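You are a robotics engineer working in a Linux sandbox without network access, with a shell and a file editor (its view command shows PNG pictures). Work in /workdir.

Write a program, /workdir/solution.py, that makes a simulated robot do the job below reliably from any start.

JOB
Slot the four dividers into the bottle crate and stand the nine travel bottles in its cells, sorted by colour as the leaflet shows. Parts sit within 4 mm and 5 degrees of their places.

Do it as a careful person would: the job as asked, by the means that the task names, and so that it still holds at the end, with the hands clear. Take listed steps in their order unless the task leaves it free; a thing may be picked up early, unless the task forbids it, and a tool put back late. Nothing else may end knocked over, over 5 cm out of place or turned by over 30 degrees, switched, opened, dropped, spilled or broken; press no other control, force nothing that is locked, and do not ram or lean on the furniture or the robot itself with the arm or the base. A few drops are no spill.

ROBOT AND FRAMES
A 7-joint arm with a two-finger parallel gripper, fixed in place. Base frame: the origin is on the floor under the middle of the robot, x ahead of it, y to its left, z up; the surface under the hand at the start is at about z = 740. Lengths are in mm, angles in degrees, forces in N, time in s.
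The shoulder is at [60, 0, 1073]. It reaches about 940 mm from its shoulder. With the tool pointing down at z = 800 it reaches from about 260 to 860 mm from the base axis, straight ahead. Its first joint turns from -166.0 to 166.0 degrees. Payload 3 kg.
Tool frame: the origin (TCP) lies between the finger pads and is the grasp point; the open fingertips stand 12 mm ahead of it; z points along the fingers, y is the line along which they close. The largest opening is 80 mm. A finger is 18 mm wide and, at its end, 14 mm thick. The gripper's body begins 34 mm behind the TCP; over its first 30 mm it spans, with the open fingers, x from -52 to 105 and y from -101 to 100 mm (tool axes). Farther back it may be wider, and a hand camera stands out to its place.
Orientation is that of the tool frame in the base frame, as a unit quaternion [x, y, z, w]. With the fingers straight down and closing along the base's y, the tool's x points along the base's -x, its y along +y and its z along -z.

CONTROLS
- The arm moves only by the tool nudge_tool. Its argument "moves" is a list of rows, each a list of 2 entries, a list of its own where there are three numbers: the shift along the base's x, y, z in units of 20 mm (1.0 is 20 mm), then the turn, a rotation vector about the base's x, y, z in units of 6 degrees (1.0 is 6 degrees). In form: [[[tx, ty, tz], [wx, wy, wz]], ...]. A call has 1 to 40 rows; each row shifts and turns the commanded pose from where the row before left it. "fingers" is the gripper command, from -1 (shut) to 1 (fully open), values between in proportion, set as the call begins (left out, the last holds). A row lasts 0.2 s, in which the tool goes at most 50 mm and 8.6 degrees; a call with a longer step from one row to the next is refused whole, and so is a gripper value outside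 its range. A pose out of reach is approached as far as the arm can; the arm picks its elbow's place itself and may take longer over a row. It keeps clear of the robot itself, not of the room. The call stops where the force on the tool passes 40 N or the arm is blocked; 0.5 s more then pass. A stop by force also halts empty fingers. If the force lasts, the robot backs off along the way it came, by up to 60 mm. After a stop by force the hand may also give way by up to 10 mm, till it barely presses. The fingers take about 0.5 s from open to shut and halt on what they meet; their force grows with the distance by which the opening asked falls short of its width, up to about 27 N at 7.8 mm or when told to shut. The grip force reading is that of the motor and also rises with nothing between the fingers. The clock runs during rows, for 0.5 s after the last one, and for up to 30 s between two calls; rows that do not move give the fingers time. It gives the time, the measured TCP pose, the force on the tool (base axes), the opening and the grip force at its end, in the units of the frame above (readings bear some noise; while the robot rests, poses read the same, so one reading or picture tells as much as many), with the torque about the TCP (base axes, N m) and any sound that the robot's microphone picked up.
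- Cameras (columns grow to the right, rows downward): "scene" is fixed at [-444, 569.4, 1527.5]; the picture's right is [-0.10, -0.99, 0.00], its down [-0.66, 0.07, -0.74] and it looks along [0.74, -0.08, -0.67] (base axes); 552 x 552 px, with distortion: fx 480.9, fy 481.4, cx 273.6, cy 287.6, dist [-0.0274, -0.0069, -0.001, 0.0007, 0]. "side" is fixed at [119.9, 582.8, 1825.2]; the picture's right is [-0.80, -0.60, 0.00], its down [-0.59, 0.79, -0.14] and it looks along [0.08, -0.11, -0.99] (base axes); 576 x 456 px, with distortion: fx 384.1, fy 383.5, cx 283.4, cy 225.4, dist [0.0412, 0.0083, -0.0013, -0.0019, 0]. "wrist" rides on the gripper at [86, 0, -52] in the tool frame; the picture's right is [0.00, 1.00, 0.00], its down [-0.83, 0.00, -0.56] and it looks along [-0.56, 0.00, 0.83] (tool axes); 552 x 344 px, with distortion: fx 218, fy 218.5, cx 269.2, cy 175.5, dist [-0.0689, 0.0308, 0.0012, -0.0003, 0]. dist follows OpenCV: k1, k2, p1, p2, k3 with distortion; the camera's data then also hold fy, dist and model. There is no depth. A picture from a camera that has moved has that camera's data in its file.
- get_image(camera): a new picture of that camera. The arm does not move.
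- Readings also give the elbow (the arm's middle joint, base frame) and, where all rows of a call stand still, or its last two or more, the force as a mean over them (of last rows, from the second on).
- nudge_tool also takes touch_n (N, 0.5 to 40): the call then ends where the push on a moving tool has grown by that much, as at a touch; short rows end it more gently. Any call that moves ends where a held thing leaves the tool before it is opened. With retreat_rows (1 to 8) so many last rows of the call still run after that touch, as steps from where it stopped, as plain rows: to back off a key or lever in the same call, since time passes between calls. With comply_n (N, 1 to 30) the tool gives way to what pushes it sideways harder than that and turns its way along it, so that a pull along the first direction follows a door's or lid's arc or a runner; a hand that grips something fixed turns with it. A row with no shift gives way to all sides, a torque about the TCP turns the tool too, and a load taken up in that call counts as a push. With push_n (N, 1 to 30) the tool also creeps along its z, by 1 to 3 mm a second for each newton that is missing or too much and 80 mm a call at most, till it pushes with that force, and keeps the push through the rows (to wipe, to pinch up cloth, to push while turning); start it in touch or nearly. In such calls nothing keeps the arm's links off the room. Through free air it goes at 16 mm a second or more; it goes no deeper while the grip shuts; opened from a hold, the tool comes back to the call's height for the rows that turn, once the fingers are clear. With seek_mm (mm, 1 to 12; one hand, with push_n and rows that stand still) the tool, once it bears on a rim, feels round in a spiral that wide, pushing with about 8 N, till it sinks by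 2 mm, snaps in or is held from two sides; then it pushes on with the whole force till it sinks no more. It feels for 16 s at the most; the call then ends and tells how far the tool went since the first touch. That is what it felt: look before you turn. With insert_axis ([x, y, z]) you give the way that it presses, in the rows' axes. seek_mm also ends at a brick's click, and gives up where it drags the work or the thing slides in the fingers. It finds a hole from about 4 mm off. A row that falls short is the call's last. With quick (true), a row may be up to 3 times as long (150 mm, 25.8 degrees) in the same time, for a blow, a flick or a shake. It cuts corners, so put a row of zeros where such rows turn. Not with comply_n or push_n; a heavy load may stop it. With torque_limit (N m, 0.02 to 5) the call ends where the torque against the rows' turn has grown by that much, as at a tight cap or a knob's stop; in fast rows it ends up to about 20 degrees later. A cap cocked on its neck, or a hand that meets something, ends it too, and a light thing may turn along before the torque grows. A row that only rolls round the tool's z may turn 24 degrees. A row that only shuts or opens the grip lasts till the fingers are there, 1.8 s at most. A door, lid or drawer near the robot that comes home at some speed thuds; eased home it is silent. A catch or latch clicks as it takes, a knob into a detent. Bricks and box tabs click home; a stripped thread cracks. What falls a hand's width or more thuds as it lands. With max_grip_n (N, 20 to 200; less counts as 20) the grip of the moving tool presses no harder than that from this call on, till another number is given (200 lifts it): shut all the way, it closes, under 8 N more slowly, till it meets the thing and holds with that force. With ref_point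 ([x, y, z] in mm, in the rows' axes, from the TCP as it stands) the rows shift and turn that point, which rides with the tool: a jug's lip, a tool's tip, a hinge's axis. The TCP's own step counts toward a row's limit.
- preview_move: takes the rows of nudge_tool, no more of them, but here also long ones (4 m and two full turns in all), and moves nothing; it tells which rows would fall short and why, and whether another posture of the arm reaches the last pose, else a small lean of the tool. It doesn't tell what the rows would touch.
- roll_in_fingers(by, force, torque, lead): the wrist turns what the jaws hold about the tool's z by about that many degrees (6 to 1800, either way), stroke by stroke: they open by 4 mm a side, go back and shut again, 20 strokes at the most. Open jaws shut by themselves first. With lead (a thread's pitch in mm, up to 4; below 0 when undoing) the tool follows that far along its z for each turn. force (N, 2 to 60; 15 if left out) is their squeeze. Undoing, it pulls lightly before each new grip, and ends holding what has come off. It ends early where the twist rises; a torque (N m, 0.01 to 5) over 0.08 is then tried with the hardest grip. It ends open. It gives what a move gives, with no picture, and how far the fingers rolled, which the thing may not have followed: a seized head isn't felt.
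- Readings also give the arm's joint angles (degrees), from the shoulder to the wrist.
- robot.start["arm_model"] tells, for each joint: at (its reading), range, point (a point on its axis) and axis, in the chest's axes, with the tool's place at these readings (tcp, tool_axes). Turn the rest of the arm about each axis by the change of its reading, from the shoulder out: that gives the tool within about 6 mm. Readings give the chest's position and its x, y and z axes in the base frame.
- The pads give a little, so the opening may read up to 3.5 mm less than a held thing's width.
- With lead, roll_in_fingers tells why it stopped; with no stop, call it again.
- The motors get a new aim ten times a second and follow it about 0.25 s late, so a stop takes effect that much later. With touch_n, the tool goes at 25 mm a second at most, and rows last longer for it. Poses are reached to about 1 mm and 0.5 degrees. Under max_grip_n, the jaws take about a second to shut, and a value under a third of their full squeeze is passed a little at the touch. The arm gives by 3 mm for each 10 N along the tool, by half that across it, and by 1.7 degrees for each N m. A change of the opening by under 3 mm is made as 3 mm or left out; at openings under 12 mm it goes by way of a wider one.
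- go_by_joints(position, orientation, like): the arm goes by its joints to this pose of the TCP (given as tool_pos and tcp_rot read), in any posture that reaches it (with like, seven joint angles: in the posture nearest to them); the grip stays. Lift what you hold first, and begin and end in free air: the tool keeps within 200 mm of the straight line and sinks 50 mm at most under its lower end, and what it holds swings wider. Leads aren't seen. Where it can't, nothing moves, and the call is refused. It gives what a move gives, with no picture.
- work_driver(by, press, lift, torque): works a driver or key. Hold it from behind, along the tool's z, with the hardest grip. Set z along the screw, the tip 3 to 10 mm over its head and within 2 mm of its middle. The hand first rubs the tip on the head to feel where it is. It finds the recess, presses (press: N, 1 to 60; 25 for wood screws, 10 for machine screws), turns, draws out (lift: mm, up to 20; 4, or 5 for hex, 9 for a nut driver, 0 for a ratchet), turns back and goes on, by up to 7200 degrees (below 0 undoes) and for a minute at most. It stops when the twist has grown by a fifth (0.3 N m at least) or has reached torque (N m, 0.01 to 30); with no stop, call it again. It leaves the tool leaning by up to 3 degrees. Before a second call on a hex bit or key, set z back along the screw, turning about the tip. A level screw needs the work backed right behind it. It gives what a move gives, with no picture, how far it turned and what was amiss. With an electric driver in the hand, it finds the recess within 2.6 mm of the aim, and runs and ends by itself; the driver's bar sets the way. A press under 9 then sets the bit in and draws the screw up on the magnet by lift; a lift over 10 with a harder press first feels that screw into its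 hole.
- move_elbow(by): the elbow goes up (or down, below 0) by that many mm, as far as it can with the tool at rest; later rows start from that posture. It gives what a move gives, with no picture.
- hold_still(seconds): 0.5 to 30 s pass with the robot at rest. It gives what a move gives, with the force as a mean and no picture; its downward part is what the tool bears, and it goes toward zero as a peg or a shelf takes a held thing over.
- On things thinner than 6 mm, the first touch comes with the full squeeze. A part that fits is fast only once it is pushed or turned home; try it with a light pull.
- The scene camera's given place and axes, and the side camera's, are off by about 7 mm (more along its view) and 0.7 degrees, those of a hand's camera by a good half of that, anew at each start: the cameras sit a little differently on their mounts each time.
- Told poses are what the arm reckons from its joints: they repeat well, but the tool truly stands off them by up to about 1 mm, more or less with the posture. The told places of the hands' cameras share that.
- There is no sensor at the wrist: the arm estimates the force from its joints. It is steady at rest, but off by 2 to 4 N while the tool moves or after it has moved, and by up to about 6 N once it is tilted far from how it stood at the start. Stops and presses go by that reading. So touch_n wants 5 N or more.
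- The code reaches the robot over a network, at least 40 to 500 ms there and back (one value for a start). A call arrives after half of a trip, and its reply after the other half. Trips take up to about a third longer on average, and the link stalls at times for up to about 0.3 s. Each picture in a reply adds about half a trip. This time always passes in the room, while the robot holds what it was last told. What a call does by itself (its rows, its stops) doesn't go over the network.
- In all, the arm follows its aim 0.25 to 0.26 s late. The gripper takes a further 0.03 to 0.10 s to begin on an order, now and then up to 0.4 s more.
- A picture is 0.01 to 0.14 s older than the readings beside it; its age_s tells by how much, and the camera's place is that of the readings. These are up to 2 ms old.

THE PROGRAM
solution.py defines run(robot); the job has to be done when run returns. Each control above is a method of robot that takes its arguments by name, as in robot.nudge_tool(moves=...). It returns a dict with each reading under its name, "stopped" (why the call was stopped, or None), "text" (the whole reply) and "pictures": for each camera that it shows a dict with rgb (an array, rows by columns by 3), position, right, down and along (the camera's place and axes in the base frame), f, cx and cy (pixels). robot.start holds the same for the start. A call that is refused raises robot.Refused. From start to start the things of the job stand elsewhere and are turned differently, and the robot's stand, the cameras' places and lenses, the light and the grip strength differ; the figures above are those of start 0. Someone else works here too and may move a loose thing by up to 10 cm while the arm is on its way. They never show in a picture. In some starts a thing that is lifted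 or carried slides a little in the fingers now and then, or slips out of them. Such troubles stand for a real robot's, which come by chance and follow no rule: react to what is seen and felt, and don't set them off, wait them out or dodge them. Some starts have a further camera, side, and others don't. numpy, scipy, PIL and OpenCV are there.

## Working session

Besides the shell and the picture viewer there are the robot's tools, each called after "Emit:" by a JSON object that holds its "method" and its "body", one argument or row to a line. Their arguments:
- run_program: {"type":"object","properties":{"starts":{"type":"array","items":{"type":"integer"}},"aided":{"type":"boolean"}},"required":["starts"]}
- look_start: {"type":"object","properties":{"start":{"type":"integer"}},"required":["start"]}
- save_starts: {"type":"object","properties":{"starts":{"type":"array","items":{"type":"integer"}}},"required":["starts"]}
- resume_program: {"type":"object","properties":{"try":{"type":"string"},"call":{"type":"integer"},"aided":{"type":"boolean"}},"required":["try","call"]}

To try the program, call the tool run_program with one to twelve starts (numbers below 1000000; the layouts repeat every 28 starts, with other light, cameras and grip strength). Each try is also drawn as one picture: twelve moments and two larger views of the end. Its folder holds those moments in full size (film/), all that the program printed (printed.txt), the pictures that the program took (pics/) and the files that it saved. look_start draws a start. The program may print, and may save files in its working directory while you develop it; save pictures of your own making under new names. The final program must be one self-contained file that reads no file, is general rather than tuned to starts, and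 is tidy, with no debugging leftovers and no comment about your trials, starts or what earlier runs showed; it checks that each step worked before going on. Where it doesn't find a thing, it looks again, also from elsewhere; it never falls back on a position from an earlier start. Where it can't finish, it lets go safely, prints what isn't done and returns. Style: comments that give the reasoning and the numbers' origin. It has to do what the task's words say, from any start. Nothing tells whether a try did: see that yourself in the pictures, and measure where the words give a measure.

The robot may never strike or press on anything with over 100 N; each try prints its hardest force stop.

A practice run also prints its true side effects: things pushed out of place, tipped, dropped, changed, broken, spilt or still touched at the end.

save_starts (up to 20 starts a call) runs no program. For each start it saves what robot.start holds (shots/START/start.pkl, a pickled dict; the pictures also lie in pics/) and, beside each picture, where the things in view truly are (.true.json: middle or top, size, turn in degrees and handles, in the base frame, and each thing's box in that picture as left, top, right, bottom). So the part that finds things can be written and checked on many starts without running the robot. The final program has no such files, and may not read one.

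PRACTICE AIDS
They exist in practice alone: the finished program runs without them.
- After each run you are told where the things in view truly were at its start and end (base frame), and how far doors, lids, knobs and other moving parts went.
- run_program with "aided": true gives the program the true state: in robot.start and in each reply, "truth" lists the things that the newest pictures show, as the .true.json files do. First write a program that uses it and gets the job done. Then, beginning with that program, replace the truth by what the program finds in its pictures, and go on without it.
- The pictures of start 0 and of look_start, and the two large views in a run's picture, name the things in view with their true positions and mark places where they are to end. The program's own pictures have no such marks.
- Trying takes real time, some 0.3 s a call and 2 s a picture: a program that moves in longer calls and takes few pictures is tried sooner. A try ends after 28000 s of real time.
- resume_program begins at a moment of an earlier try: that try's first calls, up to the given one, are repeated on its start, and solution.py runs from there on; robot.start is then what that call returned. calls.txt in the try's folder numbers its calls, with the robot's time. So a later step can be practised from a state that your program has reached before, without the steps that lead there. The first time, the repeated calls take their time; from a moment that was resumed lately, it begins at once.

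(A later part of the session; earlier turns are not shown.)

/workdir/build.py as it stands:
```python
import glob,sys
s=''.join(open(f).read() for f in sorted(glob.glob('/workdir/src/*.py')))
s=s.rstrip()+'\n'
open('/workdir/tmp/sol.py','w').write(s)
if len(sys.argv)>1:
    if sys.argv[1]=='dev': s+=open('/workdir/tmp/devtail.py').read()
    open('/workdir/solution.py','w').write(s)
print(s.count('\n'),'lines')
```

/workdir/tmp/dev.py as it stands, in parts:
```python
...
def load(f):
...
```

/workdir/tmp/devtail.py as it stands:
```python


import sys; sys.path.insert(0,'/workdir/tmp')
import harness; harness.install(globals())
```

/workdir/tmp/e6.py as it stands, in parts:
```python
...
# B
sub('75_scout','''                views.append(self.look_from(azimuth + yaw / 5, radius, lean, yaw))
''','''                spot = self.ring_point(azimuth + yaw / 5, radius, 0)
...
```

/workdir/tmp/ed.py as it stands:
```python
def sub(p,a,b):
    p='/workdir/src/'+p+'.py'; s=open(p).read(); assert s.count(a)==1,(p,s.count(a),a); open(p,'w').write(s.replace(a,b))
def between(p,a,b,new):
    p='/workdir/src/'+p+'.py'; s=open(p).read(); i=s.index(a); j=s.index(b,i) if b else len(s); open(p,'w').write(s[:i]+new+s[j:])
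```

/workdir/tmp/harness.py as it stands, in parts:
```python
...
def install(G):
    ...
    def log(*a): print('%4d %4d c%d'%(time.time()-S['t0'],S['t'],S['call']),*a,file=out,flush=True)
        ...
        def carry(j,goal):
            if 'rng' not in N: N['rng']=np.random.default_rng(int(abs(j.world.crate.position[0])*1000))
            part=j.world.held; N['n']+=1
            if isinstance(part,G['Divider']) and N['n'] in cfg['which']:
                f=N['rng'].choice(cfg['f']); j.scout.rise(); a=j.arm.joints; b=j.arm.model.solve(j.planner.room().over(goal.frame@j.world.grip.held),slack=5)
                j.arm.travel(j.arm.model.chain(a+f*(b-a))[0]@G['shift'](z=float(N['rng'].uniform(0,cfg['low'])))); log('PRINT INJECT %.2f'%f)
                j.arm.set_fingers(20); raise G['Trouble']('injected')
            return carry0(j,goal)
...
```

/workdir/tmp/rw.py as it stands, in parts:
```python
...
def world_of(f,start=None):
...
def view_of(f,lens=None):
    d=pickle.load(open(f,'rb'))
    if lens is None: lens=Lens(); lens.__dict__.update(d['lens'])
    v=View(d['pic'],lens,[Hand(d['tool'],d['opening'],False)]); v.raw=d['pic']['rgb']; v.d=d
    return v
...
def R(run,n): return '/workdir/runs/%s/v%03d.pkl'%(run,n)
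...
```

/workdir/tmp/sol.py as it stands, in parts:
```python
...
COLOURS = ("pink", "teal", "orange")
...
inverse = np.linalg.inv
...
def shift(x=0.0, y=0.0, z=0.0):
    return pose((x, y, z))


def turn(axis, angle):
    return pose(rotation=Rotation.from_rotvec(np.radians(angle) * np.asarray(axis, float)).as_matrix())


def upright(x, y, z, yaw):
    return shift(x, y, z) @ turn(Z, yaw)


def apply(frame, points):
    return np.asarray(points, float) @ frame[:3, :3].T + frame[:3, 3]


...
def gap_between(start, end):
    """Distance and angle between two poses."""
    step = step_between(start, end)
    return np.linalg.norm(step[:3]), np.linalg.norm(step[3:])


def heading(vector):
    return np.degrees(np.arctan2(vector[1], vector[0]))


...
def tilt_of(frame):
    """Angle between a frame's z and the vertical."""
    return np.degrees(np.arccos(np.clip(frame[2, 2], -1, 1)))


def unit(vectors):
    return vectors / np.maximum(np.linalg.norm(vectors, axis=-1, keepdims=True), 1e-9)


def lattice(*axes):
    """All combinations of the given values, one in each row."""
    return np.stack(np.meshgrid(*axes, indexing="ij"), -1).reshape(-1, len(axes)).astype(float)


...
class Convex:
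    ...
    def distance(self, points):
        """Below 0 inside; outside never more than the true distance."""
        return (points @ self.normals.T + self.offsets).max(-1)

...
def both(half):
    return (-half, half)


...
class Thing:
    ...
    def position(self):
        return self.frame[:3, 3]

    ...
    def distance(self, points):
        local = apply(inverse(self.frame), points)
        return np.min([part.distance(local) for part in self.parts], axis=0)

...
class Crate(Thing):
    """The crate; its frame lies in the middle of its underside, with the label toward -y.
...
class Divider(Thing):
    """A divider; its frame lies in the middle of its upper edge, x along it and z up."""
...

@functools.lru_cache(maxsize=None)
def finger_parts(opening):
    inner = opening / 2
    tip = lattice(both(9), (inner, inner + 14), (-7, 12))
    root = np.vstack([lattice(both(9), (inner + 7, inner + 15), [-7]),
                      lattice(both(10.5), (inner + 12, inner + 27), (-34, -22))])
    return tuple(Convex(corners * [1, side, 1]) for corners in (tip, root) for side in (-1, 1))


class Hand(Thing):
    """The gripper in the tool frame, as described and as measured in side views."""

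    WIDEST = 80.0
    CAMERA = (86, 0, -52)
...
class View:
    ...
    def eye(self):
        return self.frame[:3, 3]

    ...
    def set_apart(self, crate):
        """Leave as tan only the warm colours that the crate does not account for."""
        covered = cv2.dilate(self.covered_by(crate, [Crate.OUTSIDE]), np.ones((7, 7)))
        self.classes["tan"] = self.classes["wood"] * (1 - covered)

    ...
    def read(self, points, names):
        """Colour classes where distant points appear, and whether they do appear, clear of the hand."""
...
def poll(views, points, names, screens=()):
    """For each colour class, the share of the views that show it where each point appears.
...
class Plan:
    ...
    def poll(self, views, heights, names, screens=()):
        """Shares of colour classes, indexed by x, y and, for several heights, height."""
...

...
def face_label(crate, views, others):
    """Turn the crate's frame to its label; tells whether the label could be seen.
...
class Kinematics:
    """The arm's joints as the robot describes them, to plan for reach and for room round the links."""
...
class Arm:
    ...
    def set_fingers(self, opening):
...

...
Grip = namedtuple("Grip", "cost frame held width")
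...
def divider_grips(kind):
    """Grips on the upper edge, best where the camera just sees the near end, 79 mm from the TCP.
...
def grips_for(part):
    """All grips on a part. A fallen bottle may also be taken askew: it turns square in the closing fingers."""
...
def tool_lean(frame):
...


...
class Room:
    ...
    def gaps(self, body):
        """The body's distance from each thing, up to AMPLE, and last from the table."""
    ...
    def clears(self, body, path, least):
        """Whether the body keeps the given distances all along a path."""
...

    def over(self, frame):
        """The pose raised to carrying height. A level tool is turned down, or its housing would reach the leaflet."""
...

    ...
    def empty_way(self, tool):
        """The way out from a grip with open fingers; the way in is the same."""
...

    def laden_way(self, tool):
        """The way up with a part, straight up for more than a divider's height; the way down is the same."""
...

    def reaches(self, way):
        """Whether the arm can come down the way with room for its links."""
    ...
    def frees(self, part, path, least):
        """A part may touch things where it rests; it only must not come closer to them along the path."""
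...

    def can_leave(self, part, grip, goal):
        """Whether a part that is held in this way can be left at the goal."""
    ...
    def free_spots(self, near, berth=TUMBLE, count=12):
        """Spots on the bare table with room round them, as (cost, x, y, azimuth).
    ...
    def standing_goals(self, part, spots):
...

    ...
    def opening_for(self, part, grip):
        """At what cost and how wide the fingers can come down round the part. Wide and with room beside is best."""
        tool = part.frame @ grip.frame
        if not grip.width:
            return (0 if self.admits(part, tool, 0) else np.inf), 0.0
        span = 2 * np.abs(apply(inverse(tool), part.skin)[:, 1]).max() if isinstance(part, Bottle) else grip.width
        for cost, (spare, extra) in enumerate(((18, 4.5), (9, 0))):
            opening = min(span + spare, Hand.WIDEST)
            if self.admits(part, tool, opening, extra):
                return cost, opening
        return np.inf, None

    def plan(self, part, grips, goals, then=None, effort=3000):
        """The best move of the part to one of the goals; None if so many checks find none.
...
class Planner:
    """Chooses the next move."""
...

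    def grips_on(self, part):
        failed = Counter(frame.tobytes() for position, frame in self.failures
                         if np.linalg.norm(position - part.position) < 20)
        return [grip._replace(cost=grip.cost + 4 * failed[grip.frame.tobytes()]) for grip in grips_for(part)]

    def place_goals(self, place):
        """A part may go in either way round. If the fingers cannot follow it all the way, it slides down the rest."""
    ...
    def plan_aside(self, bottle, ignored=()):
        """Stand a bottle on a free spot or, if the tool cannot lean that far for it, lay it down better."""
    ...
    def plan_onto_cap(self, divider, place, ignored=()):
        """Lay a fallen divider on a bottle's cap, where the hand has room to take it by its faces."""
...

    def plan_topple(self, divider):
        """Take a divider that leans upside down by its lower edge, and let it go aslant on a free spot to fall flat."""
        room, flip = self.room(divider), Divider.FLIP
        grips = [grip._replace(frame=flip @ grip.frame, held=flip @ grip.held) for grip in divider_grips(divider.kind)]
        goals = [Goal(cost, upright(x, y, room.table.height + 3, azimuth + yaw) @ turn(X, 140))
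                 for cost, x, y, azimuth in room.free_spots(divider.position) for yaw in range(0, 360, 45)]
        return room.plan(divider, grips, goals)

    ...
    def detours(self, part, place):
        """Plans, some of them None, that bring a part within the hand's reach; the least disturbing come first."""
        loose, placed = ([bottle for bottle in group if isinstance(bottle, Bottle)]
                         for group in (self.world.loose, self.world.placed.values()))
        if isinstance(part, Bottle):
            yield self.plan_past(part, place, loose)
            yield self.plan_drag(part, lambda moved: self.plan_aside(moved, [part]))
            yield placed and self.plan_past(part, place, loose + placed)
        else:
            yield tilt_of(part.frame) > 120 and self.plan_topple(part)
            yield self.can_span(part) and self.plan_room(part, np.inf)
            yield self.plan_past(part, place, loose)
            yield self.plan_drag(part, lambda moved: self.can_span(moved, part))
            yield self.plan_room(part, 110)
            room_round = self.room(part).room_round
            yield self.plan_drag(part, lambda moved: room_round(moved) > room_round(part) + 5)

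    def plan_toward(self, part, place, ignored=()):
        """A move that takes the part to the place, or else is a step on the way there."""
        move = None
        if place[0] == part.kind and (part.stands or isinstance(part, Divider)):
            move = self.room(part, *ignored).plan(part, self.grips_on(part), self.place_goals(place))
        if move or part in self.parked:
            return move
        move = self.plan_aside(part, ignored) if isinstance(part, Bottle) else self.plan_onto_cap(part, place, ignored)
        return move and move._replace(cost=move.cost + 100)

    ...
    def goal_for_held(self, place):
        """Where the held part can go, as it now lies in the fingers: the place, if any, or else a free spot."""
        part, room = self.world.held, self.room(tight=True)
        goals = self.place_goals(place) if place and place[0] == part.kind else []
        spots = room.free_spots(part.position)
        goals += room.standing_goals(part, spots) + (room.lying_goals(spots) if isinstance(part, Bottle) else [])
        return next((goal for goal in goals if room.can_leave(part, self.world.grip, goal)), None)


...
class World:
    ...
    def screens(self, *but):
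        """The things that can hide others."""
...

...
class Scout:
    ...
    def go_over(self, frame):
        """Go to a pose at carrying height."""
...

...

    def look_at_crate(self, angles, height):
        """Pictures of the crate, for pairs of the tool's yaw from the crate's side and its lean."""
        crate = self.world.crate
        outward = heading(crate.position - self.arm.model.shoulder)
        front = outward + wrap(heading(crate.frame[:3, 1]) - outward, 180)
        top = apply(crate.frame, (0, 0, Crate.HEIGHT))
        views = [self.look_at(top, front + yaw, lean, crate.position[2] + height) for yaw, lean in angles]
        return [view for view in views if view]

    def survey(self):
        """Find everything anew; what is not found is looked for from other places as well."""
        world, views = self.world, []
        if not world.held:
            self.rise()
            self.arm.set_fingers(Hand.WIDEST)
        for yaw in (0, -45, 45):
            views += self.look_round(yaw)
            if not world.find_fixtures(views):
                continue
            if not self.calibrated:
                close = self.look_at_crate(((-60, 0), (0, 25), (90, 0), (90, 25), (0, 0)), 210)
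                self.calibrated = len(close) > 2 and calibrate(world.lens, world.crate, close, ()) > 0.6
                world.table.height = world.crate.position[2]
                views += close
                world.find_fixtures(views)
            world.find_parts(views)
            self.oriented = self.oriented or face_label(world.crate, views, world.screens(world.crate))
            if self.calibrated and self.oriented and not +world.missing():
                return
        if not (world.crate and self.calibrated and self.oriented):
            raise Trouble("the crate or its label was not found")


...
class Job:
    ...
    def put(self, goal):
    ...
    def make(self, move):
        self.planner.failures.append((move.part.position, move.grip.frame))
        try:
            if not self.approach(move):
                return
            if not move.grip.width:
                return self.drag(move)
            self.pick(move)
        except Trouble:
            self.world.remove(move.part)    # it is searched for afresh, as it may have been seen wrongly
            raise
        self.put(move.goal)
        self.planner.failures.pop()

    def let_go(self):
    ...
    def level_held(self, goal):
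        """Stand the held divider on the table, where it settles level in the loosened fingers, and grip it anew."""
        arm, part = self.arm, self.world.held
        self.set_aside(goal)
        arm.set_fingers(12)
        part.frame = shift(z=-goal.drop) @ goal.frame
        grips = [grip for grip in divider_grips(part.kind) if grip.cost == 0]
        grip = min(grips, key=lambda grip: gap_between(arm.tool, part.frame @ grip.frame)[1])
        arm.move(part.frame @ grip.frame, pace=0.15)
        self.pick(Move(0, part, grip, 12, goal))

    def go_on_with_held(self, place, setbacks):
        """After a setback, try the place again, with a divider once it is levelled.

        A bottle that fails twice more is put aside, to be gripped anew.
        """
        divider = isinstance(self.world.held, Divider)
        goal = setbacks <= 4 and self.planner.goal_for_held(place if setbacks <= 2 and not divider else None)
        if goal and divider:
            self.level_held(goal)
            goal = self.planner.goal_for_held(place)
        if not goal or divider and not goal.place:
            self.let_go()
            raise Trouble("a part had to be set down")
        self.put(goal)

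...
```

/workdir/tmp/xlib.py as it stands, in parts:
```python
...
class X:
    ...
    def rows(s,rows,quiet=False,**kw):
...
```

```bash
cd /workdir/tmp && cat > a42.py <<'EOF'
from rw import *
run='034_start512'
for n in range(0,66):
    d=pickle.load(open(R(run,n),'rb')); c=[t for t in d['things'] if t[0]=='Crate']
    print(n,d['tool'][:3,3].round(),c and (c[0][2][:3,3].round(1),round(heading(c[0][2][:3,0]))),d['lens']['correction'][:3,3].round(1)) if n in (14,15,16,17,18,19,20,21,22,34,35,36,37,48,49,50,51,64,65) else 0
w,d=world_of(R(run,65))
V=[view_of(R(run,i),w.lens) for i in range(0,65)]
for v in V: v.set_apart(w.crate)
import sol
def scores(crate,views,others):
    bars = lattice([-1, 0, 1], np.arange(-18, 19, 6), np.arange(26, 44, 2))
    points = np.c_[bars[:, 0] * Crate.PITCH_X + bars[:, 1], np.full(len(bars), -Crate.HALF_Y), bars[:, 2]]
    S=[]
    for frame in (crate.frame, crate.frame @ turn(Z, 180)):
        facing = [view for view in views if unit(apply(inverse(frame), view.eye) + Crate.HALF_Y * Y)[1] < -0.15]
        shares = poll(facing, apply(frame, points), COLOURS[:2], others)
        S.append((len(facing),shares["pink"][bars[:, 0] == -1].mean().round(3) , shares["teal"][bars[:, 0] == 0].mean().round(3)))
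    return S
for a,b in ((0,20),(0,35),(0,50),(50,65)): print(a,b,scores(w.crate,V[a:b],w.screens(w.crate)))
for i,v in enumerate(V[:20]): print(i,scores(w.crate,[v],w.screens(w.crate)))
EOF
python3 a42.py; cat ../src/30_view.py
```

```text
14 [ 516.  504. 1070.] [] [0. 0. 0.]
15 [421. 226. 943.] (array([426.5, 216.9, 732.3]), 90) [0. 0. 0.]
16 [483. 216. 942.] (array([426.5, 216.9, 732.3]), 90) [0. 0. 0.]
17 [427. 207. 942.] (array([426.5, 216.9, 732.3]), 90) [0. 0. 0.]
18 [426. 274. 942.] (array([426.5, 216.9, 732.3]), 90) [0. 0. 0.]
19 [417. 218. 943.] (array([426.5, 216.9, 732.3]), 90) [0. 0. 0.]
20 [ 332.  221. 1069.] (array([424.5, 219.2, 739.7]), -90) [ 3.4 -0.9 -6.6]
21 [ 395.  102. 1070.] (array([424.5, 219.2, 739.7]), -90) [ 3.4 -0.9 -6.6]
22 [ 409.  -31. 1070.] (array([424.5, 219.2, 739.7]), -90) [ 3.4 -0.9 -6.6]
34 [ 505. -514. 1070.] (array([424.5, 219.2, 739.7]), -90) [ 3.4 -0.9 -6.6]
35 [ 360. -181. 1070.] (array([424.5, 219.2, 739.7]), -90) [ 3.4 -0.9 -6.6]
36 [ 406.  -55. 1070.] (array([424.5, 219.2, 739.7]), -90) [ 3.4 -0.9 -6.6]
37 [ 401.   79. 1070.] (array([424.5, 219.2, 739.7]), -90) [ 3.4 -0.9 -6.6]
48 [ 618.  388. 1070.] (array([424.5, 219.2, 739.7]), -90) [ 3.4 -0.9 -6.6]
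49 [ 431.  569. 1070.] (array([424.5, 219.2, 739.7]), -90) [ 3.4 -0.9 -6.6]
50 [ 294.  260. 1070.] (array([424.4, 219.3, 739.7]), -90) [ 3.4 -0.9 -6.6]
51 [ 375.  153. 1070.] (array([424.4, 219.3, 739.7]), -90) [ 3.4 -0.9 -6.6]
64 [ 580. -437. 1070.] (array([424.4, 219.3, 739.7]), -90) [ 3.4 -0.9 -6.6]
65 [ 475.  566. 1060.] (array([424.4, 219.3, 739.7]), -90) [ 3.4 -0.9 -6.6]
0 20 [(1, np.float32(0.044), np.float32(0.0)), (3, np.float32(0.0), np.float32(0.0))]
0 35 [(2, np.float32(0.027), np.float32(0.0)), (6, np.float32(0.0), np.float32(0.0))]
0 50 [(3, np.float32(0.024), np.float32(0.0)), (9, np.float32(0.0), np.float32(0.0))]
50 65 [(1, np.float32(0.104), np.float32(0.0)), (3, np.float32(0.0), np.float32(0.0))]
0 [(0, np.float32(0.0), np.float32(0.0)), (0, np.float32(0.0), np.float32(0.0))]
1 [(0, np.float32(0.0), np.float32(0.0)), (0, np.float32(0.0), np.float32(0.0))]
2 [(0, np.float32(0.0), np.float32(0.0)), (0, np.float32(0.0), np.float32(0.0))]
3 [(0, np.float32(0.0), np.float32(0.0)), (0, np.float32(0.0), np.float32(0.0))]
4 [(1, np.float32(0.044), np.float32(0.0)), (0, np.float32(0.0), np.float32(0.0))]
5 [(0, np.float32(0.0), np.float32(0.0)), (0, np.float32(0.0), np.float32(0.0))]
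6 [(0, np.float32(0.0), np.float32(0.0)), (0, np.float32(0.0), np.float32(0.0))]
7 [(0, np.float32(0.0), np.float32(0.0)), (0, np.float32(0.0), np.float32(0.0))]
8 [(0, np.float32(0.0), np.float32(0.0)), (0, np.float32(0.0), np.float32(0.0))]
9 [(0, np.float32(0.0), np.float32(0.0)), (0, np.float32(0.0), np.float32(0.0))]
10 [(0, np.float32(0.0), np.float32(0.0)), (0, np.float32(0.0), np.float32(0.0))]
11 [(0, np.float32(0.0), np.float32(0.0)), (1, np.float32(0.0), np.float32(0.0))]
12 [(0, np.float32(0.0), np.float32(0.0)), (1, np.float32(0.0), np.float32(0.0))]
13 [(0, np.float32(0.0), np.float32(0.0)), (1, np.float32(0.0), np.float32(0.0))]
14 [(0, np.float32(0.0), np.float32(0.0)), (0, np.float32(0.0), np.float32(0.0))]
15 [(0, np.float32(0.0), np.float32(0.0)), (0, np.float32(0.0), np.float32(0.0))]
16 [(0, np.float32(0.0), np.float32(0.0)), (0, np.float32(0.0), np.float32(0.0))]
17 [(0, np.float32(0.0), np.float32(0.0)), (0, np.float32(0.0), np.float32(0.0))]
18 [(0, np.float32(0.0), np.float32(0.0)), (0, np.float32(0.0), np.float32(0.0))]
19 [(0, np.float32(0.0), np.float32(0.0)), (0, np.float32(0.0), np.float32(0.0))]
# ---------------------------------------------------------------------------- pictures

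CLASSES = COLOURS + ("table", "board", "wood", "tan", "neutral")


def ramp(values, zero, one):
    return np.clip((values - zero) / (one - zero), 0, 1)


class View:
    """A picture of the wrist camera, with its colour classes; `riders` are the hand and what it holds."""

    def __init__(self, picture, lens, riders):
        self.told = pose(picture["position"], np.c_[picture["right"], picture["down"], picture["along"]])
        self.lens, self.riders = lens, riders
        self.focal = np.array([picture["f"], picture.get("fy", picture["f"])])
        self.middle = np.array([picture["cx"], picture["cy"]])
        self.distortion = np.asarray(picture.get("dist", np.zeros(5)), float)
        rgb = picture["rgb"].astype(np.float32)
        self.size = np.array(rgb.shape[1::-1])
        self.rgb = cv2.GaussianBlur(rgb, (0, 0), 0.7)
        self.classes = self.classify(np.log(cv2.GaussianBlur(rgb, (0, 0), 1.0) + 4))
        self.masked = None

    def classify(self, logs):
        """For each colour class a map from 0 to 1.

        Ratios of red and blue to green hardly change in a shadow. They are taken relative to
        the green table top, which cancels the colour cast. The bounds lie midway between
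        the clusters that the things form in that plane.
        """
        red, blue = logs[..., 0] - logs[..., 1], logs[..., 2] - logs[..., 1]
        greenish = (red < -0.04) & (red > -0.3) & (blue < 0) & (blue > -0.33) & (logs[..., 1] > 4.3)
        if self.lens.table_colour:
            reference = self.lens.table_colour
        elif greenish.any():
            reference = tuple(np.median(plane[greenish]) for plane in (red, blue))
        else:
            reference = (-0.15, -0.15)
        if greenish.mean() > 0.1:
            self.lens.table_colour = reference
        red, blue = red - reference[0], blue - reference[1]
        bright = ramp(logs[..., 0] - np.percentile(logs[..., 1], 75), -0.55, -0.35)   # unlike the crate's inside
        lit = ramp(logs.max(-1), 3.0, 3.5)
        warm = ramp(red, 0.31, 0.38) * ramp(blue + 0.25 * red, 0.08, -0.02)
        pale = ramp(red, 0.06, 0.12) * ramp(red, 0.38, 0.31)
        tint = red - blue
        return {"table": ramp(red, -0.14, -0.08) * ramp(red, 0.12, 0.06) * ramp(blue, 0.14, 0.08) * lit,
                "teal": ramp(red, -0.10, -0.20) * lit,
                "pink": ramp(red, 0.36, 0.48) * ramp(blue + 0.25 * red, 0.02, 0.12) * lit,
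                "orange": warm * ramp(tint, 0.75, 0.95) * bright,
                "wood": warm,
                "tan": warm,
                "board": pale * ramp(tint, 0.27, 0.35) * ramp(blue + 1.5 * red, 0.03, 0.13) * lit,
                "neutral": pale * ramp(tint, 0.35, 0.27) * lit,
                "light": logs[..., 1] / np.log(256)}

    @property
    def frame(self):
        return self.told @ self.lens.correction

    @property
    def eye(self):
        return self.frame[:3, 3]

    def project(self, points):
        """Pixels for points of the base frame, and whether each lies in the picture."""
        seen = apply(inverse(self.frame), points)
        flat = seen[..., :2] / np.maximum(seen[..., 2:], 1e-3)
        limit = 1.3 * np.linalg.norm(self.size / 2 / self.focal)
        ahead = np.linalg.norm(flat, axis=-1) < limit
        x, y = np.moveaxis(np.clip(flat, -limit, limit), -1, 0)
        k1, k2, p1, p2, k3 = self.distortion
        r2 = x * x + y * y
        radial = 1 + r2 * (k1 + r2 * (k2 + r2 * k3))
        bent = np.stack([x * radial + 2 * p1 * x * y + p2 * (r2 + 2 * x * x),
                         y * radial + p1 * (r2 + 2 * y * y) + 2 * p2 * x * y], -1)
        pixels = bent * self.focal + self.middle
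        return pixels, ahead & np.all((pixels > 2) & (pixels < self.size - 3), axis=-1)

    def sees(self, points, things=(), margin=1.5):
        """Pixels for the points, and whether each is in the picture with nothing before it."""
        pixels, visible = self.project(points)
        eye = self.eye
        for thing in things:
            visible[visible] = ~thing.hides(eye, points[visible], margin)
        for rider in self.riders:
            visible[visible] = ~rider.hides(eye, points[visible], 2.0)
        return pixels, visible

    def covered_by(self, thing, parts):
        """The pixels that some convex parts of a thing cover."""
        mask = np.zeros(self.size[::-1], np.uint8)
        for part in parts:
            pixels, _ = self.project(apply(thing.frame, skin_of((part,))))
            cv2.fillConvexPoly(mask, cv2.convexHull(pixels.round().astype(np.int32)), 1)
        return mask

    def set_apart(self, crate):
        """Leave as tan only the warm colours that the crate does not account for."""
        covered = cv2.dilate(self.covered_by(crate, [Crate.OUTSIDE]), np.ones((7, 7)))
        self.classes["tan"] = self.classes["wood"] * (1 - covered)

    def keep_to_table(self, table, leaflet, known):
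        """Leave as grey only the neutral colours that are seen against the table, not the leaflet or the floor.

        Where known dividers account for them they count half, which speaks neither for nor against another one.
        """
        pixels = lattice(*(np.arange(1.5, length, 4) for length in self.size))
        flat = cv2.undistortPoints((pixels[:, None] - self.middle) / self.focal, np.eye(3), self.distortion)[:, 0]
        rays = np.c_[flat, np.ones(len(flat))] @ self.frame[:3, :3].T
        ground = self.eye + rays * (table.height - self.eye[2]) / np.minimum(rays[:, 2:], -1e-3)
        bare = (table.inset(ground) > 0) & ~(leaflet.hides(self.eye, ground, 10) if leaflet else np.False_)
        bare = bare.reshape(len(np.arange(1.5, self.size[0], 4)), -1).T.astype(np.float32)
        self.classes["grey"] = self.classes["neutral"] * cv2.resize(bare, self.size)
        for divider in known:
            covered = cv2.dilate(self.covered_by(divider, divider.parts), np.ones((3, 3))) > 0
            self.classes["grey"][covered] = np.minimum(self.classes["grey"][covered], 0.4)

    def read(self, points, names):
        """Colour classes where distant points appear, and whether they do appear, clear of the hand."""
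        if self.masked is None:
            covered = sum(self.covered_by(rider, rider.parts) for rider in self.riders)
            self.masked = cv2.dilate(covered, np.ones((13, 13))) > 0
        pixels, inside = self.project(points)
        column, row = np.moveaxis(np.clip(pixels + 0.5, 0, self.size - 1).astype(int), -1, 0)
        return np.array([self.classes[name][row, column] for name in names]), inside & ~self.masked[row, column]

    def find_edges(self, pixels, normals, reach, colour):
        """How far along its normal each edge lies from its pixel, and how clear it is (0 to 1).

        `colour`, if given, is the class expected behind the edge and not in front of it.
        """
        offsets = np.arange(-reach - 2, reach + 2.1, 0.5)
        line = (pixels[:, None] + offsets[:, None] * normals[:, None]).astype(np.float32)
        sideways = (normals[:, None, ::-1] * [1.2, -1.2]).astype(np.float32)
        profile = sum(cv2.remap(self.rgb, line + k * sideways, None, cv2.INTER_CUBIC, borderMode=cv2.BORDER_REPLICATE)
                      for k in (-1, 0, 1)) / 3
        slope = np.linalg.norm(np.gradient(profile, 0.5, axis=1), axis=-1)
        clarity = slope / (profile.mean(-1) + 30)
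        clarity = (clarity / (clarity + 0.06))[:, 4:-4]
        if colour:
            share = cv2.remap(self.classes[colour], line, None, cv2.INTER_LINEAR)
            clarity *= 0.35 + 0.65 * share[:, :-8] * (1 - share[:, 8:])
        before, here, after = slope[:, 3:-5], slope[:, 4:-4], slope[:, 5:-3]
        clarity *= (here >= before) & (here > after) & (here > 2.5)
        best = np.argmax(clarity * np.exp(-0.5 * (offsets[4:-4] / reach) ** 2), axis=1)
        pick = np.arange(len(best)), best
        vertex = 0.25 * (before - after)[pick] / np.minimum((before - 2 * here + after)[pick], -1e-6)
        return offsets[4:-4][best] + np.clip(vertex, -0.25, 0.25), clarity[pick]


class Lens:
    """What is learnt about the wrist camera: its true place on its mount, and its colour cast."""

    def __init__(self):
        self.correction = np.eye(4)
        self.table_colour = None
```

```bash
cd /workdir/tmp && cat > a43.py <<'EOF'
import os; os.environ['OMP_NUM_THREADS']=os.environ['OPENBLAS_NUM_THREADS']='1'
from rw import *
import re
def scores(crate,views,others):
    bars = lattice([-1, 0, 1], np.arange(-18, 19, 6), np.arange(26, 44, 2))
    points = np.c_[bars[:, 0] * Crate.PITCH_X + bars[:, 1], np.full(len(bars), -Crate.HALF_Y), bars[:, 2]]
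    S=[]
    for frame in (crate.frame, crate.frame @ turn(Z, 180)):
        facing = [view for view in views if unit(apply(inverse(frame), view.eye) + Crate.HALF_Y * Y)[1] < -0.15]
        shares = poll(facing, apply(frame, points), COLOURS[:2], others)
        S.append('%d %.2f+%.2f'%(len(facing),shares["pink"][bars[:, 0] == -1].mean() , shares["teal"][bars[:, 0] == 0].mean()))
    return S
for f in sorted(glob.glob('/workdir/runs/0[23][0-9]*/trace.txt'))[int(sys.argv[1])::2]:
    run=f.split('/')[-2]; t=open(f).read()
    if run[:3] not in ('022','023','025','026','028','029','032'): continue
    m=re.search(r"surveyed to v(\d+)",t)
    if not m: continue
    b=int(m[1])
    try: w,d=world_of(R(run,b))
    except Exception: continue
    V=[view_of(R(run,i),w.lens) for i in range(b)]
    print(run[4:],b,round(np.linalg.norm(w.crate.position[:2])),scores(w.crate,V,w.screens(w.crate)),flush=True)
EOF
(python3 a43.py 0 > o1.txt 2>&1 & python3 a43.py 1 > o2.txt 2>&1; wait); sort -k3 -n o1.txt o2.txt | tr -d "[]'" | paste - -
```

```text
start323 20 458 1 0.29+0.01, 3 0.00+0.00	start316 23 478 4 0.52+0.30, 3 0.00+0.00
start344 23 478 3 0.11+0.00, 2 0.00+0.00	start432 23 479 3 0.12+0.00, 3 0.00+0.00
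start483 20 480 5 0.10+0.00, 3 0.00+0.00	start353 23 504 8 0.35+0.23, 3 0.00+0.00
start325 20 506 5 0.16+0.10, 3 0.00+0.00	start332 20 522 4 0.12+0.04, 2 0.00+0.00
start492 20 537 6 0.55+0.26, 0 0.00+0.00	start328 20 538 6 0.32+0.11, 0 0.00+0.00
start356 20 539 6 0.44+0.21, 0 0.00+0.00	start464 20 539 6 0.51+0.20, 0 0.00+0.00
start317 20 551 6 0.58+0.26, 0 0.00+0.00	start431 17 551 4 0.34+0.09, 0 0.00+0.00
start476 20 551 6 0.57+0.33, 0 0.00+0.00	start459 17 552 4 0.41+0.09, 0 0.00+0.00
start487 17 552 4 0.44+0.15, 0 0.00+0.00	start319 20 553 6 0.35+0.17, 0 0.00+0.00
start485 17 553 4 0.20+0.03, 0 0.00+0.00	start335 17 569 4 0.12+0.00, 1 0.00+0.00
start475 17 569 4 0.23+0.06, 0 0.00+0.00	start357 17 577 5 0.62+0.36, 0 0.00+0.00
start329 17 579 5 0.51+0.12, 0 0.00+0.00	start321 20 580 7 0.60+0.31, 0 0.00+0.00
start334 20 580 7 0.54+0.18, 0 0.00+0.00	start441 20 580 7 0.58+0.23, 0 0.00+0.00
start501 17 586 5 0.51+0.41, 0 0.00+0.00	start445 20 587 8 0.51+0.27, 0 0.00+0.00
start453 17 587 5 0.44+0.22, 0 0.00+0.00	start473 20 587 7 0.64+0.40, 0 0.00+0.00
start466 17 599 5 0.49+0.08, 0 0.00+0.00	start330 20 600 6 0.65+0.47, 0 0.00+0.00
start470 20 600 6 0.62+0.41, 0 0.00+0.00	start494 17 600 5 0.34+0.11, 0 0.00+0.00
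start322 14 626 5 0.38+0.22, 0 0.00+0.00	start327 29 628 12 0.46+0.23, 0 0.00+0.00
start479 14 647 4 0.46+0.32, 0 0.00+0.00	start339 20 648 9 0.62+0.37, 0 0.00+0.00
start423 17 648 7 0.53+0.28, 0 0.00+0.00	
```

```bash
cd /workdir/tmp && python3 - <<'EOF'
from ed import *
sub('75_scout','''    def look_at_crate(self, angles, height):
        """Pictures of the crate, for pairs of the tool's yaw from the crate's side and its lean."""''','''    def look_at_crate(self, angles, height, nearer=0.0):
        """Pictures of the crate, or of a point `nearer` to the robot, for pairs of the tool's yaw and lean."""''')
sub('75_scout','''        top = apply(crate.frame, (0, 0, Crate.HEIGHT))
''','''        top = apply(upright(*crate.position, front), (-nearer, 0, Crate.HEIGHT))
''')
sub('75_scout','''            self.oriented = self.oriented or face_label(world.crate, views, world.screens(world.crate))
''','''            if not self.oriented:   # the rings pass too nearly over a crate close by to show its near side
                side = self.look_at_crate([(0, 0)], 250, Crate.HALF_Y + 20)
                self.oriented = face_label(world.crate, views + side, world.screens(world.crate))
''')
sub('60_plan','''@functools.lru_cache(maxsize=None)
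def edge_grips(kind):''','''@functools.lru_cache(maxsize=None)
def corner_grips(kind):
    """Grips on an upper corner, which may be all of a fallen divider that stands clear of the crate."""
    half, grips = Divider.LENGTHS[kind] / 2, []
    for side, end, lean, depth, skew in lattice((0, 180), both(1), (0, 20, 40), (14, 7), range(-30, 31, 5)):
        spot, aslant = turn(Z, side) @ shift(x=end * (half - 12), z=-depth), turn(Y, 180 + end * lean)
        cost = (14 - depth) / 3 + abs(skew) / 5
        grips.append(Grip(cost, spot @ turn(X, skew) @ aslant, spot @ aslant, Divider.THICKNESS))
    return grips


@functools.lru_cache(maxsize=None)
def edge_grips(kind):''')
EOF
python3 ../build.py; cat > a39.py <<'EOF'
from rw import *
run='035_start512'
w,d=world_of(R(run,int(sys.argv[1])))
st=pickle.load(open('/workdir/shots/8/start.pkl','rb'))
model=Kinematics(st); P=Planner(model,w)
p=[q for q in w.loose if q.kind=='long'][0]
room=P.room(p)
names=[type(t).__name__+str(getattr(t,'kind','')) for t in room.things]+['table']
C=Counter(); rows=[]
print(min(Hand(g.held,20).distance(Divider(np.eye(4),'long').skin).min() for g in corner_grips('long')))
for g in corner_grips('long'):
    tool=p.frame@g.frame
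    if tool_lean(tool)>100: continue
    skew=gap_between(g.frame,g.held)[1]
    op=g.width+30*np.tan(np.radians(skew))+9; h=Hand(tool,op); gaps=room.gaps(h)
    ways=[room.empty_way(tool),room.laden_way(tool)]
    r=[room.reaches(x) for x in ways]
    bad=tuple(n for n,x in zip(names,gaps) if x<2.5)
    C[(g.width,bad,tuple(r))]+=1
    if not bad:
        least=np.where(room.is_ground,2,2.5)
        carried=[f@inverse(tool)@p.frame for f in ways[1]]
        rows.append((round(g.cost,1),round(skew),g.frame[:3,3].round(),round(tool_lean(g.held)),round(tool_lean(tool)),gaps.min().round(1),r,[room.clears(h,x,least) for x in ways],room.frees(p,carried,least)))
for k,v in C.most_common(6): print(v,k)
for r in sorted(rows,key=itemgetter(0))[:25]: print(r)
EOF
python3 a39.py 35; python3 a39.py 66
```

```text
2447 lines
8.49999999999999
39 (3.0, ('Crate', 'Dividerlong'), (True, True))
34 (3.0, ('Crate', 'Dividerlong'), (False, False))
31 (3.0, ('Dividerlong',), (True, True))
31 (3.0, ('Crate', 'Dividerlong', 'table'), (True, True))
31 (3.0, ('Dividerlong',), (False, False))
26 (3.0, ('Crate', 'Dividerlong', 'table'), (False, False))
(np.float64(3.3), 5, array([-82.,   0.,  -7.]), 0, 39, np.float64(2.7), [False, False], [True, True], True)
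(np.float64(3.3), 5, array([-82.,   0.,  -7.]), 20, 35, np.float64(2.7), [True, True], [True, True], True)
(np.float64(4.3), 10, array([-82.,   0.,  -7.]), 0, 35, np.float64(3.1), [True, True], [True, True], True)
(np.float64(4.3), 10, array([-82.,   0.,  -7.]), 0, 35, np.float64(3.1), [False, False], [True, True], True)
(np.float64(4.3), 10, array([-82.,   0.,  -7.]), 20, 31, np.float64(3.7), [True, True], [True, True], True)
(np.float64(5.0), 25, array([-82.,   0., -14.]), 0, 22, np.float64(2.6), [True, True], [True, True], True)
(np.float64(5.0), 25, array([-82.,   0., -14.]), 0, 22, np.float64(2.6), [False, False], [True, True], True)
(np.float64(5.0), 25, array([-82.,   0., -14.]), 20, 17, np.float64(2.8), [True, True], [True, True], True)
(np.float64(5.3), 15, array([-82.,   0.,  -7.]), 0, 31, np.float64(4.0), [True, True], [True, True], True)
(np.float64(5.3), 15, array([-82.,   0.,  -7.]), 0, 31, np.float64(4.0), [False, False], [True, True], True)
(np.float64(5.3), 15, array([-82.,   0.,  -7.]), 20, 26, np.float64(5.4), [True, True], [True, True], True)
(np.float64(5.3), 15, array([-82.,   0.,  -7.]), 40, 34, np.float64(3.6), [True, True], [True, True], True)
(np.float64(6.0), 30, array([-82.,   0., -14.]), 0, 19, np.float64(5.3), [True, True], [True, True], True)
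(np.float64(6.0), 30, array([-82.,   0., -14.]), 0, 19, np.float64(5.3), [False, False], [True, True], True)
(np.float64(6.0), 30, array([-82.,   0., -14.]), 20, 12, np.float64(5.7), [True, True], [True, True], True)
(np.float64(6.0), 30, array([-82.,   0., -14.]), 40, 27, np.float64(5.3), [True, True], [True, True], True)
(np.float64(6.3), 20, array([-82.,   0.,  -7.]), 0, 26, np.float64(4.4), [True, True], [True, True], True)
(np.float64(6.3), 20, array([-82.,   0.,  -7.]), 0, 26, np.float64(4.4), [False, False], [True, True], True)
(np.float64(6.3), 20, array([-82.,   0.,  -7.]), 20, 21, np.float64(5.2), [True, True], [True, True], True)
(np.float64(6.3), 20, array([-82.,   0.,  -7.]), 40, 31, np.float64(3.9), [True, True], [True, True], True)
(np.float64(7.3), 25, array([-82.,   0.,  -7.]), 0, 22, np.float64(7.2), [True, True], [True, True], True)
(np.float64(7.3), 25, array([-82.,   0.,  -7.]), 0, 22, np.float64(7.2), [False, False], [True, True], True)
(np.float64(7.3), 25, array([-82.,   0.,  -7.]), 20, 17, np.float64(7.3), [True, True], [True, True], True)
(np.float64(7.3), 25, array([-82.,   0.,  -7.]), 40, 29, np.float64(6.9), [True, True], [True, True], True)
(np.float64(8.3), 30, array([-82.,   0.,  -7.]), 0, 19, np.float64(9.9), [True, True], [True, True], True)
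8.49999999999999
36 (3.0, ('Crate', 'Dividerlong'), (True, True))
35 (3.0, ('Bottleorange', 'Dividerlong'), (True, True))
30 (3.0, ('Crate', 'Dividerlong', 'table'), (True, True))
27 (3.0, ('Crate', 'Dividerlong'), (False, False))
26 (3.0, ('Crate', 'Dividerlong', 'table'), (False, False))
23 (3.0, ('Bottleorange', 'Bottlepink', 'Dividerlong'), (True, True))
(np.float64(5.0), 25, array([-82.,   0., -14.]), 0, 23, np.float64(2.6), [True, True], [True, True], True)
(np.float64(5.0), 25, array([-82.,   0., -14.]), 20, 17, np.float64(2.8), [True, True], [True, True], True)
(np.float64(5.0), 25, array([-82.,   0., -14.]), 0, 23, np.float64(2.6), [False, False], [True, True], True)
(np.float64(5.0), 25, array([-82.,   0., -14.]), 20, 17, np.float64(2.8), [True, True], [True, True], True)
(np.float64(6.0), 30, array([-82.,   0., -14.]), 0, 19, np.float64(5.4), [True, True], [True, True], True)
(np.float64(6.0), 30, array([-82.,   0., -14.]), 20, 12, np.float64(5.7), [True, True], [True, True], True)
(np.float64(6.0), 30, array([-82.,   0., -14.]), 40, 27, np.float64(4.2), [True, True], [True, True], True)
(np.float64(6.0), 30, array([-82.,   0., -14.]), 0, 19, np.float64(5.4), [False, False], [True, True], True)
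(np.float64(6.0), 30, array([-82.,   0., -14.]), 20, 12, np.float64(5.7), [True, True], [True, True], True)
(np.float64(6.0), 30, array([-82.,   0., -14.]), 40, 27, np.float64(4.2), [True, True], [True, True], True)
(np.float64(7.3), 25, array([-82.,   0.,  -7.]), 20, 17, np.float64(4.8), [True, True], [True, True], True)
(np.float64(7.3), 25, array([-82.,   0.,  -7.]), 20, 17, np.float64(4.8), [True, True], [True, True], True)
(np.float64(8.3), 30, array([-82.,   0.,  -7.]), 0, 19, np.float64(7.0), [True, True], [True, True], True)
(np.float64(8.3), 30, array([-82.,   0.,  -7.]), 20, 12, np.float64(8.4), [True, True], [True, True], True)
(np.float64(8.3), 30, array([-82.,   0.,  -7.]), 0, 19, np.float64(7.0), [False, False], [True, True], True)
(np.float64(8.3), 30, array([-82.,   0.,  -7.]), 20, 12, np.float64(8.4), [True, True], [True, True], True)
```

```bash
cd /workdir/tmp && grep -n "def stands" -B1 -A4 ../src/20_shapes.py; python3 - <<'EOF'
import cv2,numpy as np
ims=[cv2.imread('/workdir/runs/033_start512/pics/%03d_wrist.png'%n) for n in (184,222)]
cv2.imwrite('a.png',np.hstack(ims))
EOF
grep -h -B3 -A1 "left the tool\|slipped" ../runs/0[123]*/trace.txt | grep -A4 "held.*\(long\|short\)@" | cut -c1-170 | head -40
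```

```text
95-    @property
96:    def stands(self):
97-        return tilt_of(self.frame) < 8
98-
99-    @property
100-    def skin(self):
 161  272 c149    held v49 0.99/1 d [ 1.6  0.2 -0.1 -0.  -0.   0.6] long@[ 495.3   71.7 1046.8] tilt0.1 err[-0.7  0.3 -1.2] yaw-0.2 ttilt0
 161  272 c149    fit v49 1.00 d [ 0.2 -0.4 -0.  -0.  -0.  -0.4] crate@[474.5  70.4 766.1] tilt0.0 err[-0.4 -0.5 -0.9] yaw-0.5 ttilt0
 166  278 c151    ! nudge_tool stopped in row 3: the held thing left the tool [] [494.4, 83.3, 948.4] [0.0, 0.7, 1.7] [0.05, 0.06, 0.11] 0.0
 166  278 c151 PRINT Looking again: the part slipped out of the fingers.
 166  278 c151 survey from v50
--
 167  242 c119    held v37 0.94/1 d [-0.   0.7  0.1 -0.   0.   0.2] long@[ 237.2  475.9 1046.5] tilt0.2 err[-0.9  0.7 -0.5] yaw-0.3 ttilt0
 167  242 c119    fit v37 0.99 d [-0.  0.  0.  0.  0. -0.] crate@[251.2 490.7 767. ] tilt0.0 err[ 0.3 -0.1  0. ] yaw-0.3 ttilt0
 172  249 c121    ! nudge_tool stopped in row 3: the held thing left the tool [] [265.4, 448.6, 938.2] [-0.9, -1.6, 1.7] [0.2, -0.04, 0.09] 0.0
 172  249 c121 PRINT Looking again: the part slipped out of the fingers.
 172  249 c121 survey from v38
```

View /workdir/tmp/a.png

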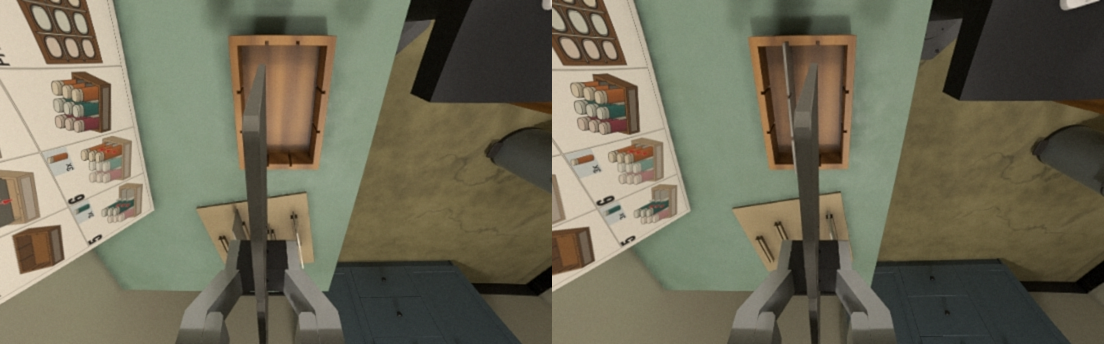

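```bash
cd /workdir/tmp && python3 - <<'EOF'
from ed import *
sub('60_plan','''@functools.lru_cache(maxsize=None)
def corner_grips(kind):''','''def plain_grip(kind, like):
    """The best grip on a divider that has the camera on the same side as the given grip."""
    best = [grip for grip in divider_grips(kind) if grip.cost == 0]
    return min(best, key=lambda grip: gap_between(grip.held, like.held)[1])


@functools.lru_cache(maxsize=None)
def corner_grips(kind):''')
sub('60_plan','''        span = 2 * np.abs(apply(inverse(tool), part.skin)[:, 1]).max() if isinstance(part, Bottle) else grip.width
''','''        if isinstance(part, Bottle):
            span = 2 * np.abs(apply(inverse(tool), part.skin)[:, 1]).max()
        else:   # taken askew, it is off the middle at the fingertips, 12 mm past the TCP
            span = grip.width + 24 * np.tan(np.radians(gap_between(grip.frame, grip.held)[1]))
''')
sub('60_plan','''    def grips_on(self, part):
        failed =''','''    def grips_on(self, part, grips=None):
        failed =''')
sub('60_plan','''for grip in grips_for(part)]

    def place_goals''','''for grip in grips or grips_for(part)]

    def place_goals''')
sub('60_plan','''    def plan_topple(self, divider):''','''    def plan_by_corner(self, divider, ignored=()):
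        """Take a fallen divider by a corner, to stand it on a free spot and grip it anew there."""
        room, spots = self.room(divider, *ignored), self.room(divider).free_spots(divider.position)
        grips = self.grips_on(divider, corner_grips(divider.kind))
        return room.plan(divider, grips, room.standing_goals(divider, spots))

    def plan_topple(self, divider):''')
sub('60_plan','''        move = self.plan_aside(part, ignored) if isinstance(part, Bottle) else self.plan_onto_cap(part, place, ignored)
''','''        if isinstance(part, Bottle):
            move = self.plan_aside(part, ignored)
        else:
            move = self.plan_onto_cap(part, place, ignored) or self.plan_by_corner(part, ignored)
''')
sub('60_plan','''        return next((goal for goal in goals if room.can_leave(part, self.world.grip, goal)), None)''','''        grips = [self.world.grip] + ([plain_grip(part.kind, self.world.grip)] if isinstance(part, Divider) else [])
        return next((goal for goal in goals if all(room.can_leave(part, grip, goal) for grip in grips)), None)''')
sub('80_job','''        grips = [grip for grip in divider_grips(part.kind) if grip.cost == 0]
        grip = min(grips, key=lambda grip: gap_between(arm.tool, part.frame @ grip.frame)[1])
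''','''        grip = plain_grip(part.kind, self.world.grip)
''')
sub('80_job','''        self.put(move.goal)
        self.planner.failures.pop()
''','''        # A divider does not stand by itself: one that is bound for the table stays in the hand, to be levelled there.
        if move.goal.place or isinstance(move.part, Bottle) or tilt_of(move.goal.frame) > 1:
            self.put(move.goal)
        self.planner.failures.pop()
''')
sub('80_job','''        """After a setback, try the place again, with a divider once it is levelled.
''','''        """Try the place with the part that is still in the hand, with a divider once it is levelled.
''')
s=open('harness.py').read()
s=s.replace("""                f=N['rng'].choice(cfg['f']);""","""                if cfg.get('over'):
                    g=N['rng']; j.scout.go_over(j.planner.room().over(goal.frame@j.world.grip.held)); u=G['shift'](z=float(g.uniform(100,200)))@goal.frame@j.world.grip.held
                    u=u@G['step_pose'](np.r_[g.normal(0,6),g.normal(0,2),0,g.normal(0,1.5),g.normal(0,12),g.normal(0,1.5)]); j.arm.move(u); log('PRINT INJECT over')
                    j.arm.set_fingers(20); raise G['Trouble']('injected')
                f=N['rng'].choice(cfg['f']);""")
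open('harness.py','w').write(s)
EOF
cd .. && python3 build.py dev; awk 'length>120' src/*.py
```

```text
2471 lines
```

Emit:
{"method": "resume_program", "body": {
  "try": "033_start512",
  "call": 197,
  "aided": true
}}

```text
start 512: the program ran to its end; ended at 1450 s after 695 calls; force stops 0; side effects: none; picture: runs/036_start512/film.png
truly, at the start (base frame, mm): long divider middle [553.0, 597.0, 783.0], turned -79.0 degrees; short divider middle [429.0, 574.0, 783.0], turned -79.0 degrees; long divider middle [500.0, 546.0, 783.0], turned -79.0 degrees; short divider middle [375.0, 523.0, 783.0], turned -79.0 degrees; pink travel bottle middle [404.0, -88.0, 814.0], turned 144.0 degrees; pink travel bottle middle [314.0, 9.0, 814.0], turned -26.0 degrees; pink travel bottle middle [658.0, -153.0, 755.0], turned 88.0 degrees; teal travel bottle middle [492.0, 10.0, 814.0], turned -120.0 degrees; teal travel bottle middle [467.0, -171.0, 814.0], turned 128.0 degrees; teal travel bottle middle [343.0, -68.0, 814.0], turned -94.0 degrees; orange travel bottle middle [340.0, -156.0, 814.0], turned -94.0 degrees; orange travel bottle middle [654.0, -76.0, 755.0], turned -85.0 degrees; orange travel bottle middle [425.0, 34.0, 814.0], turned 171.0 degrees; bottle crate middle [425.0, 220.0, 767.0], turned -90.0 degrees; parts board middle [435.0, -71.0, 744.0], turned -92.0 degrees; leaflet middle [778.0, 243.0, 873.0], turned -98.0 degrees
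truly, at the end (base frame, mm): long divider middle [445.0, 220.0, 784.0], turned -90.0 degrees; short divider middle [425.0, 250.0, 784.0], turned -180.0 degrees; long divider middle [405.0, 220.0, 784.0], turned 90.0 degrees; short divider middle [425.0, 190.0, 784.0], turned -180.0 degrees; pink travel bottle middle [465.0, 282.0, 815.0], turned 89.0 degrees; pink travel bottle middle [385.0, 281.0, 815.0], turned 90.0 degrees; pink travel bottle middle [425.0, 281.0, 815.0], turned -89.0 degrees; teal travel bottle middle [425.0, 221.0, 815.0], turned 89.0 degrees; teal travel bottle middle [465.0, 220.0, 815.0], turned 90.0 degrees; teal travel bottle middle [386.0, 220.0, 815.0], turned 89.0 degrees; orange travel bottle middle [465.0, 159.0, 815.0], turned 92.0 degrees; orange travel bottle middle [425.0, 160.0, 815.0], turned 91.0 degrees; orange travel bottle middle [386.0, 159.0, 815.0], turned 90.0 degrees; bottle crate middle [425.0, 220.0, 767.0], turned -90.0 degrees; leaflet middle [778.0, 243.0, 873.0], turned -98.0 degrees; parts board middle [435.0, -71.0, 744.0], turned -92.0 degrees
```

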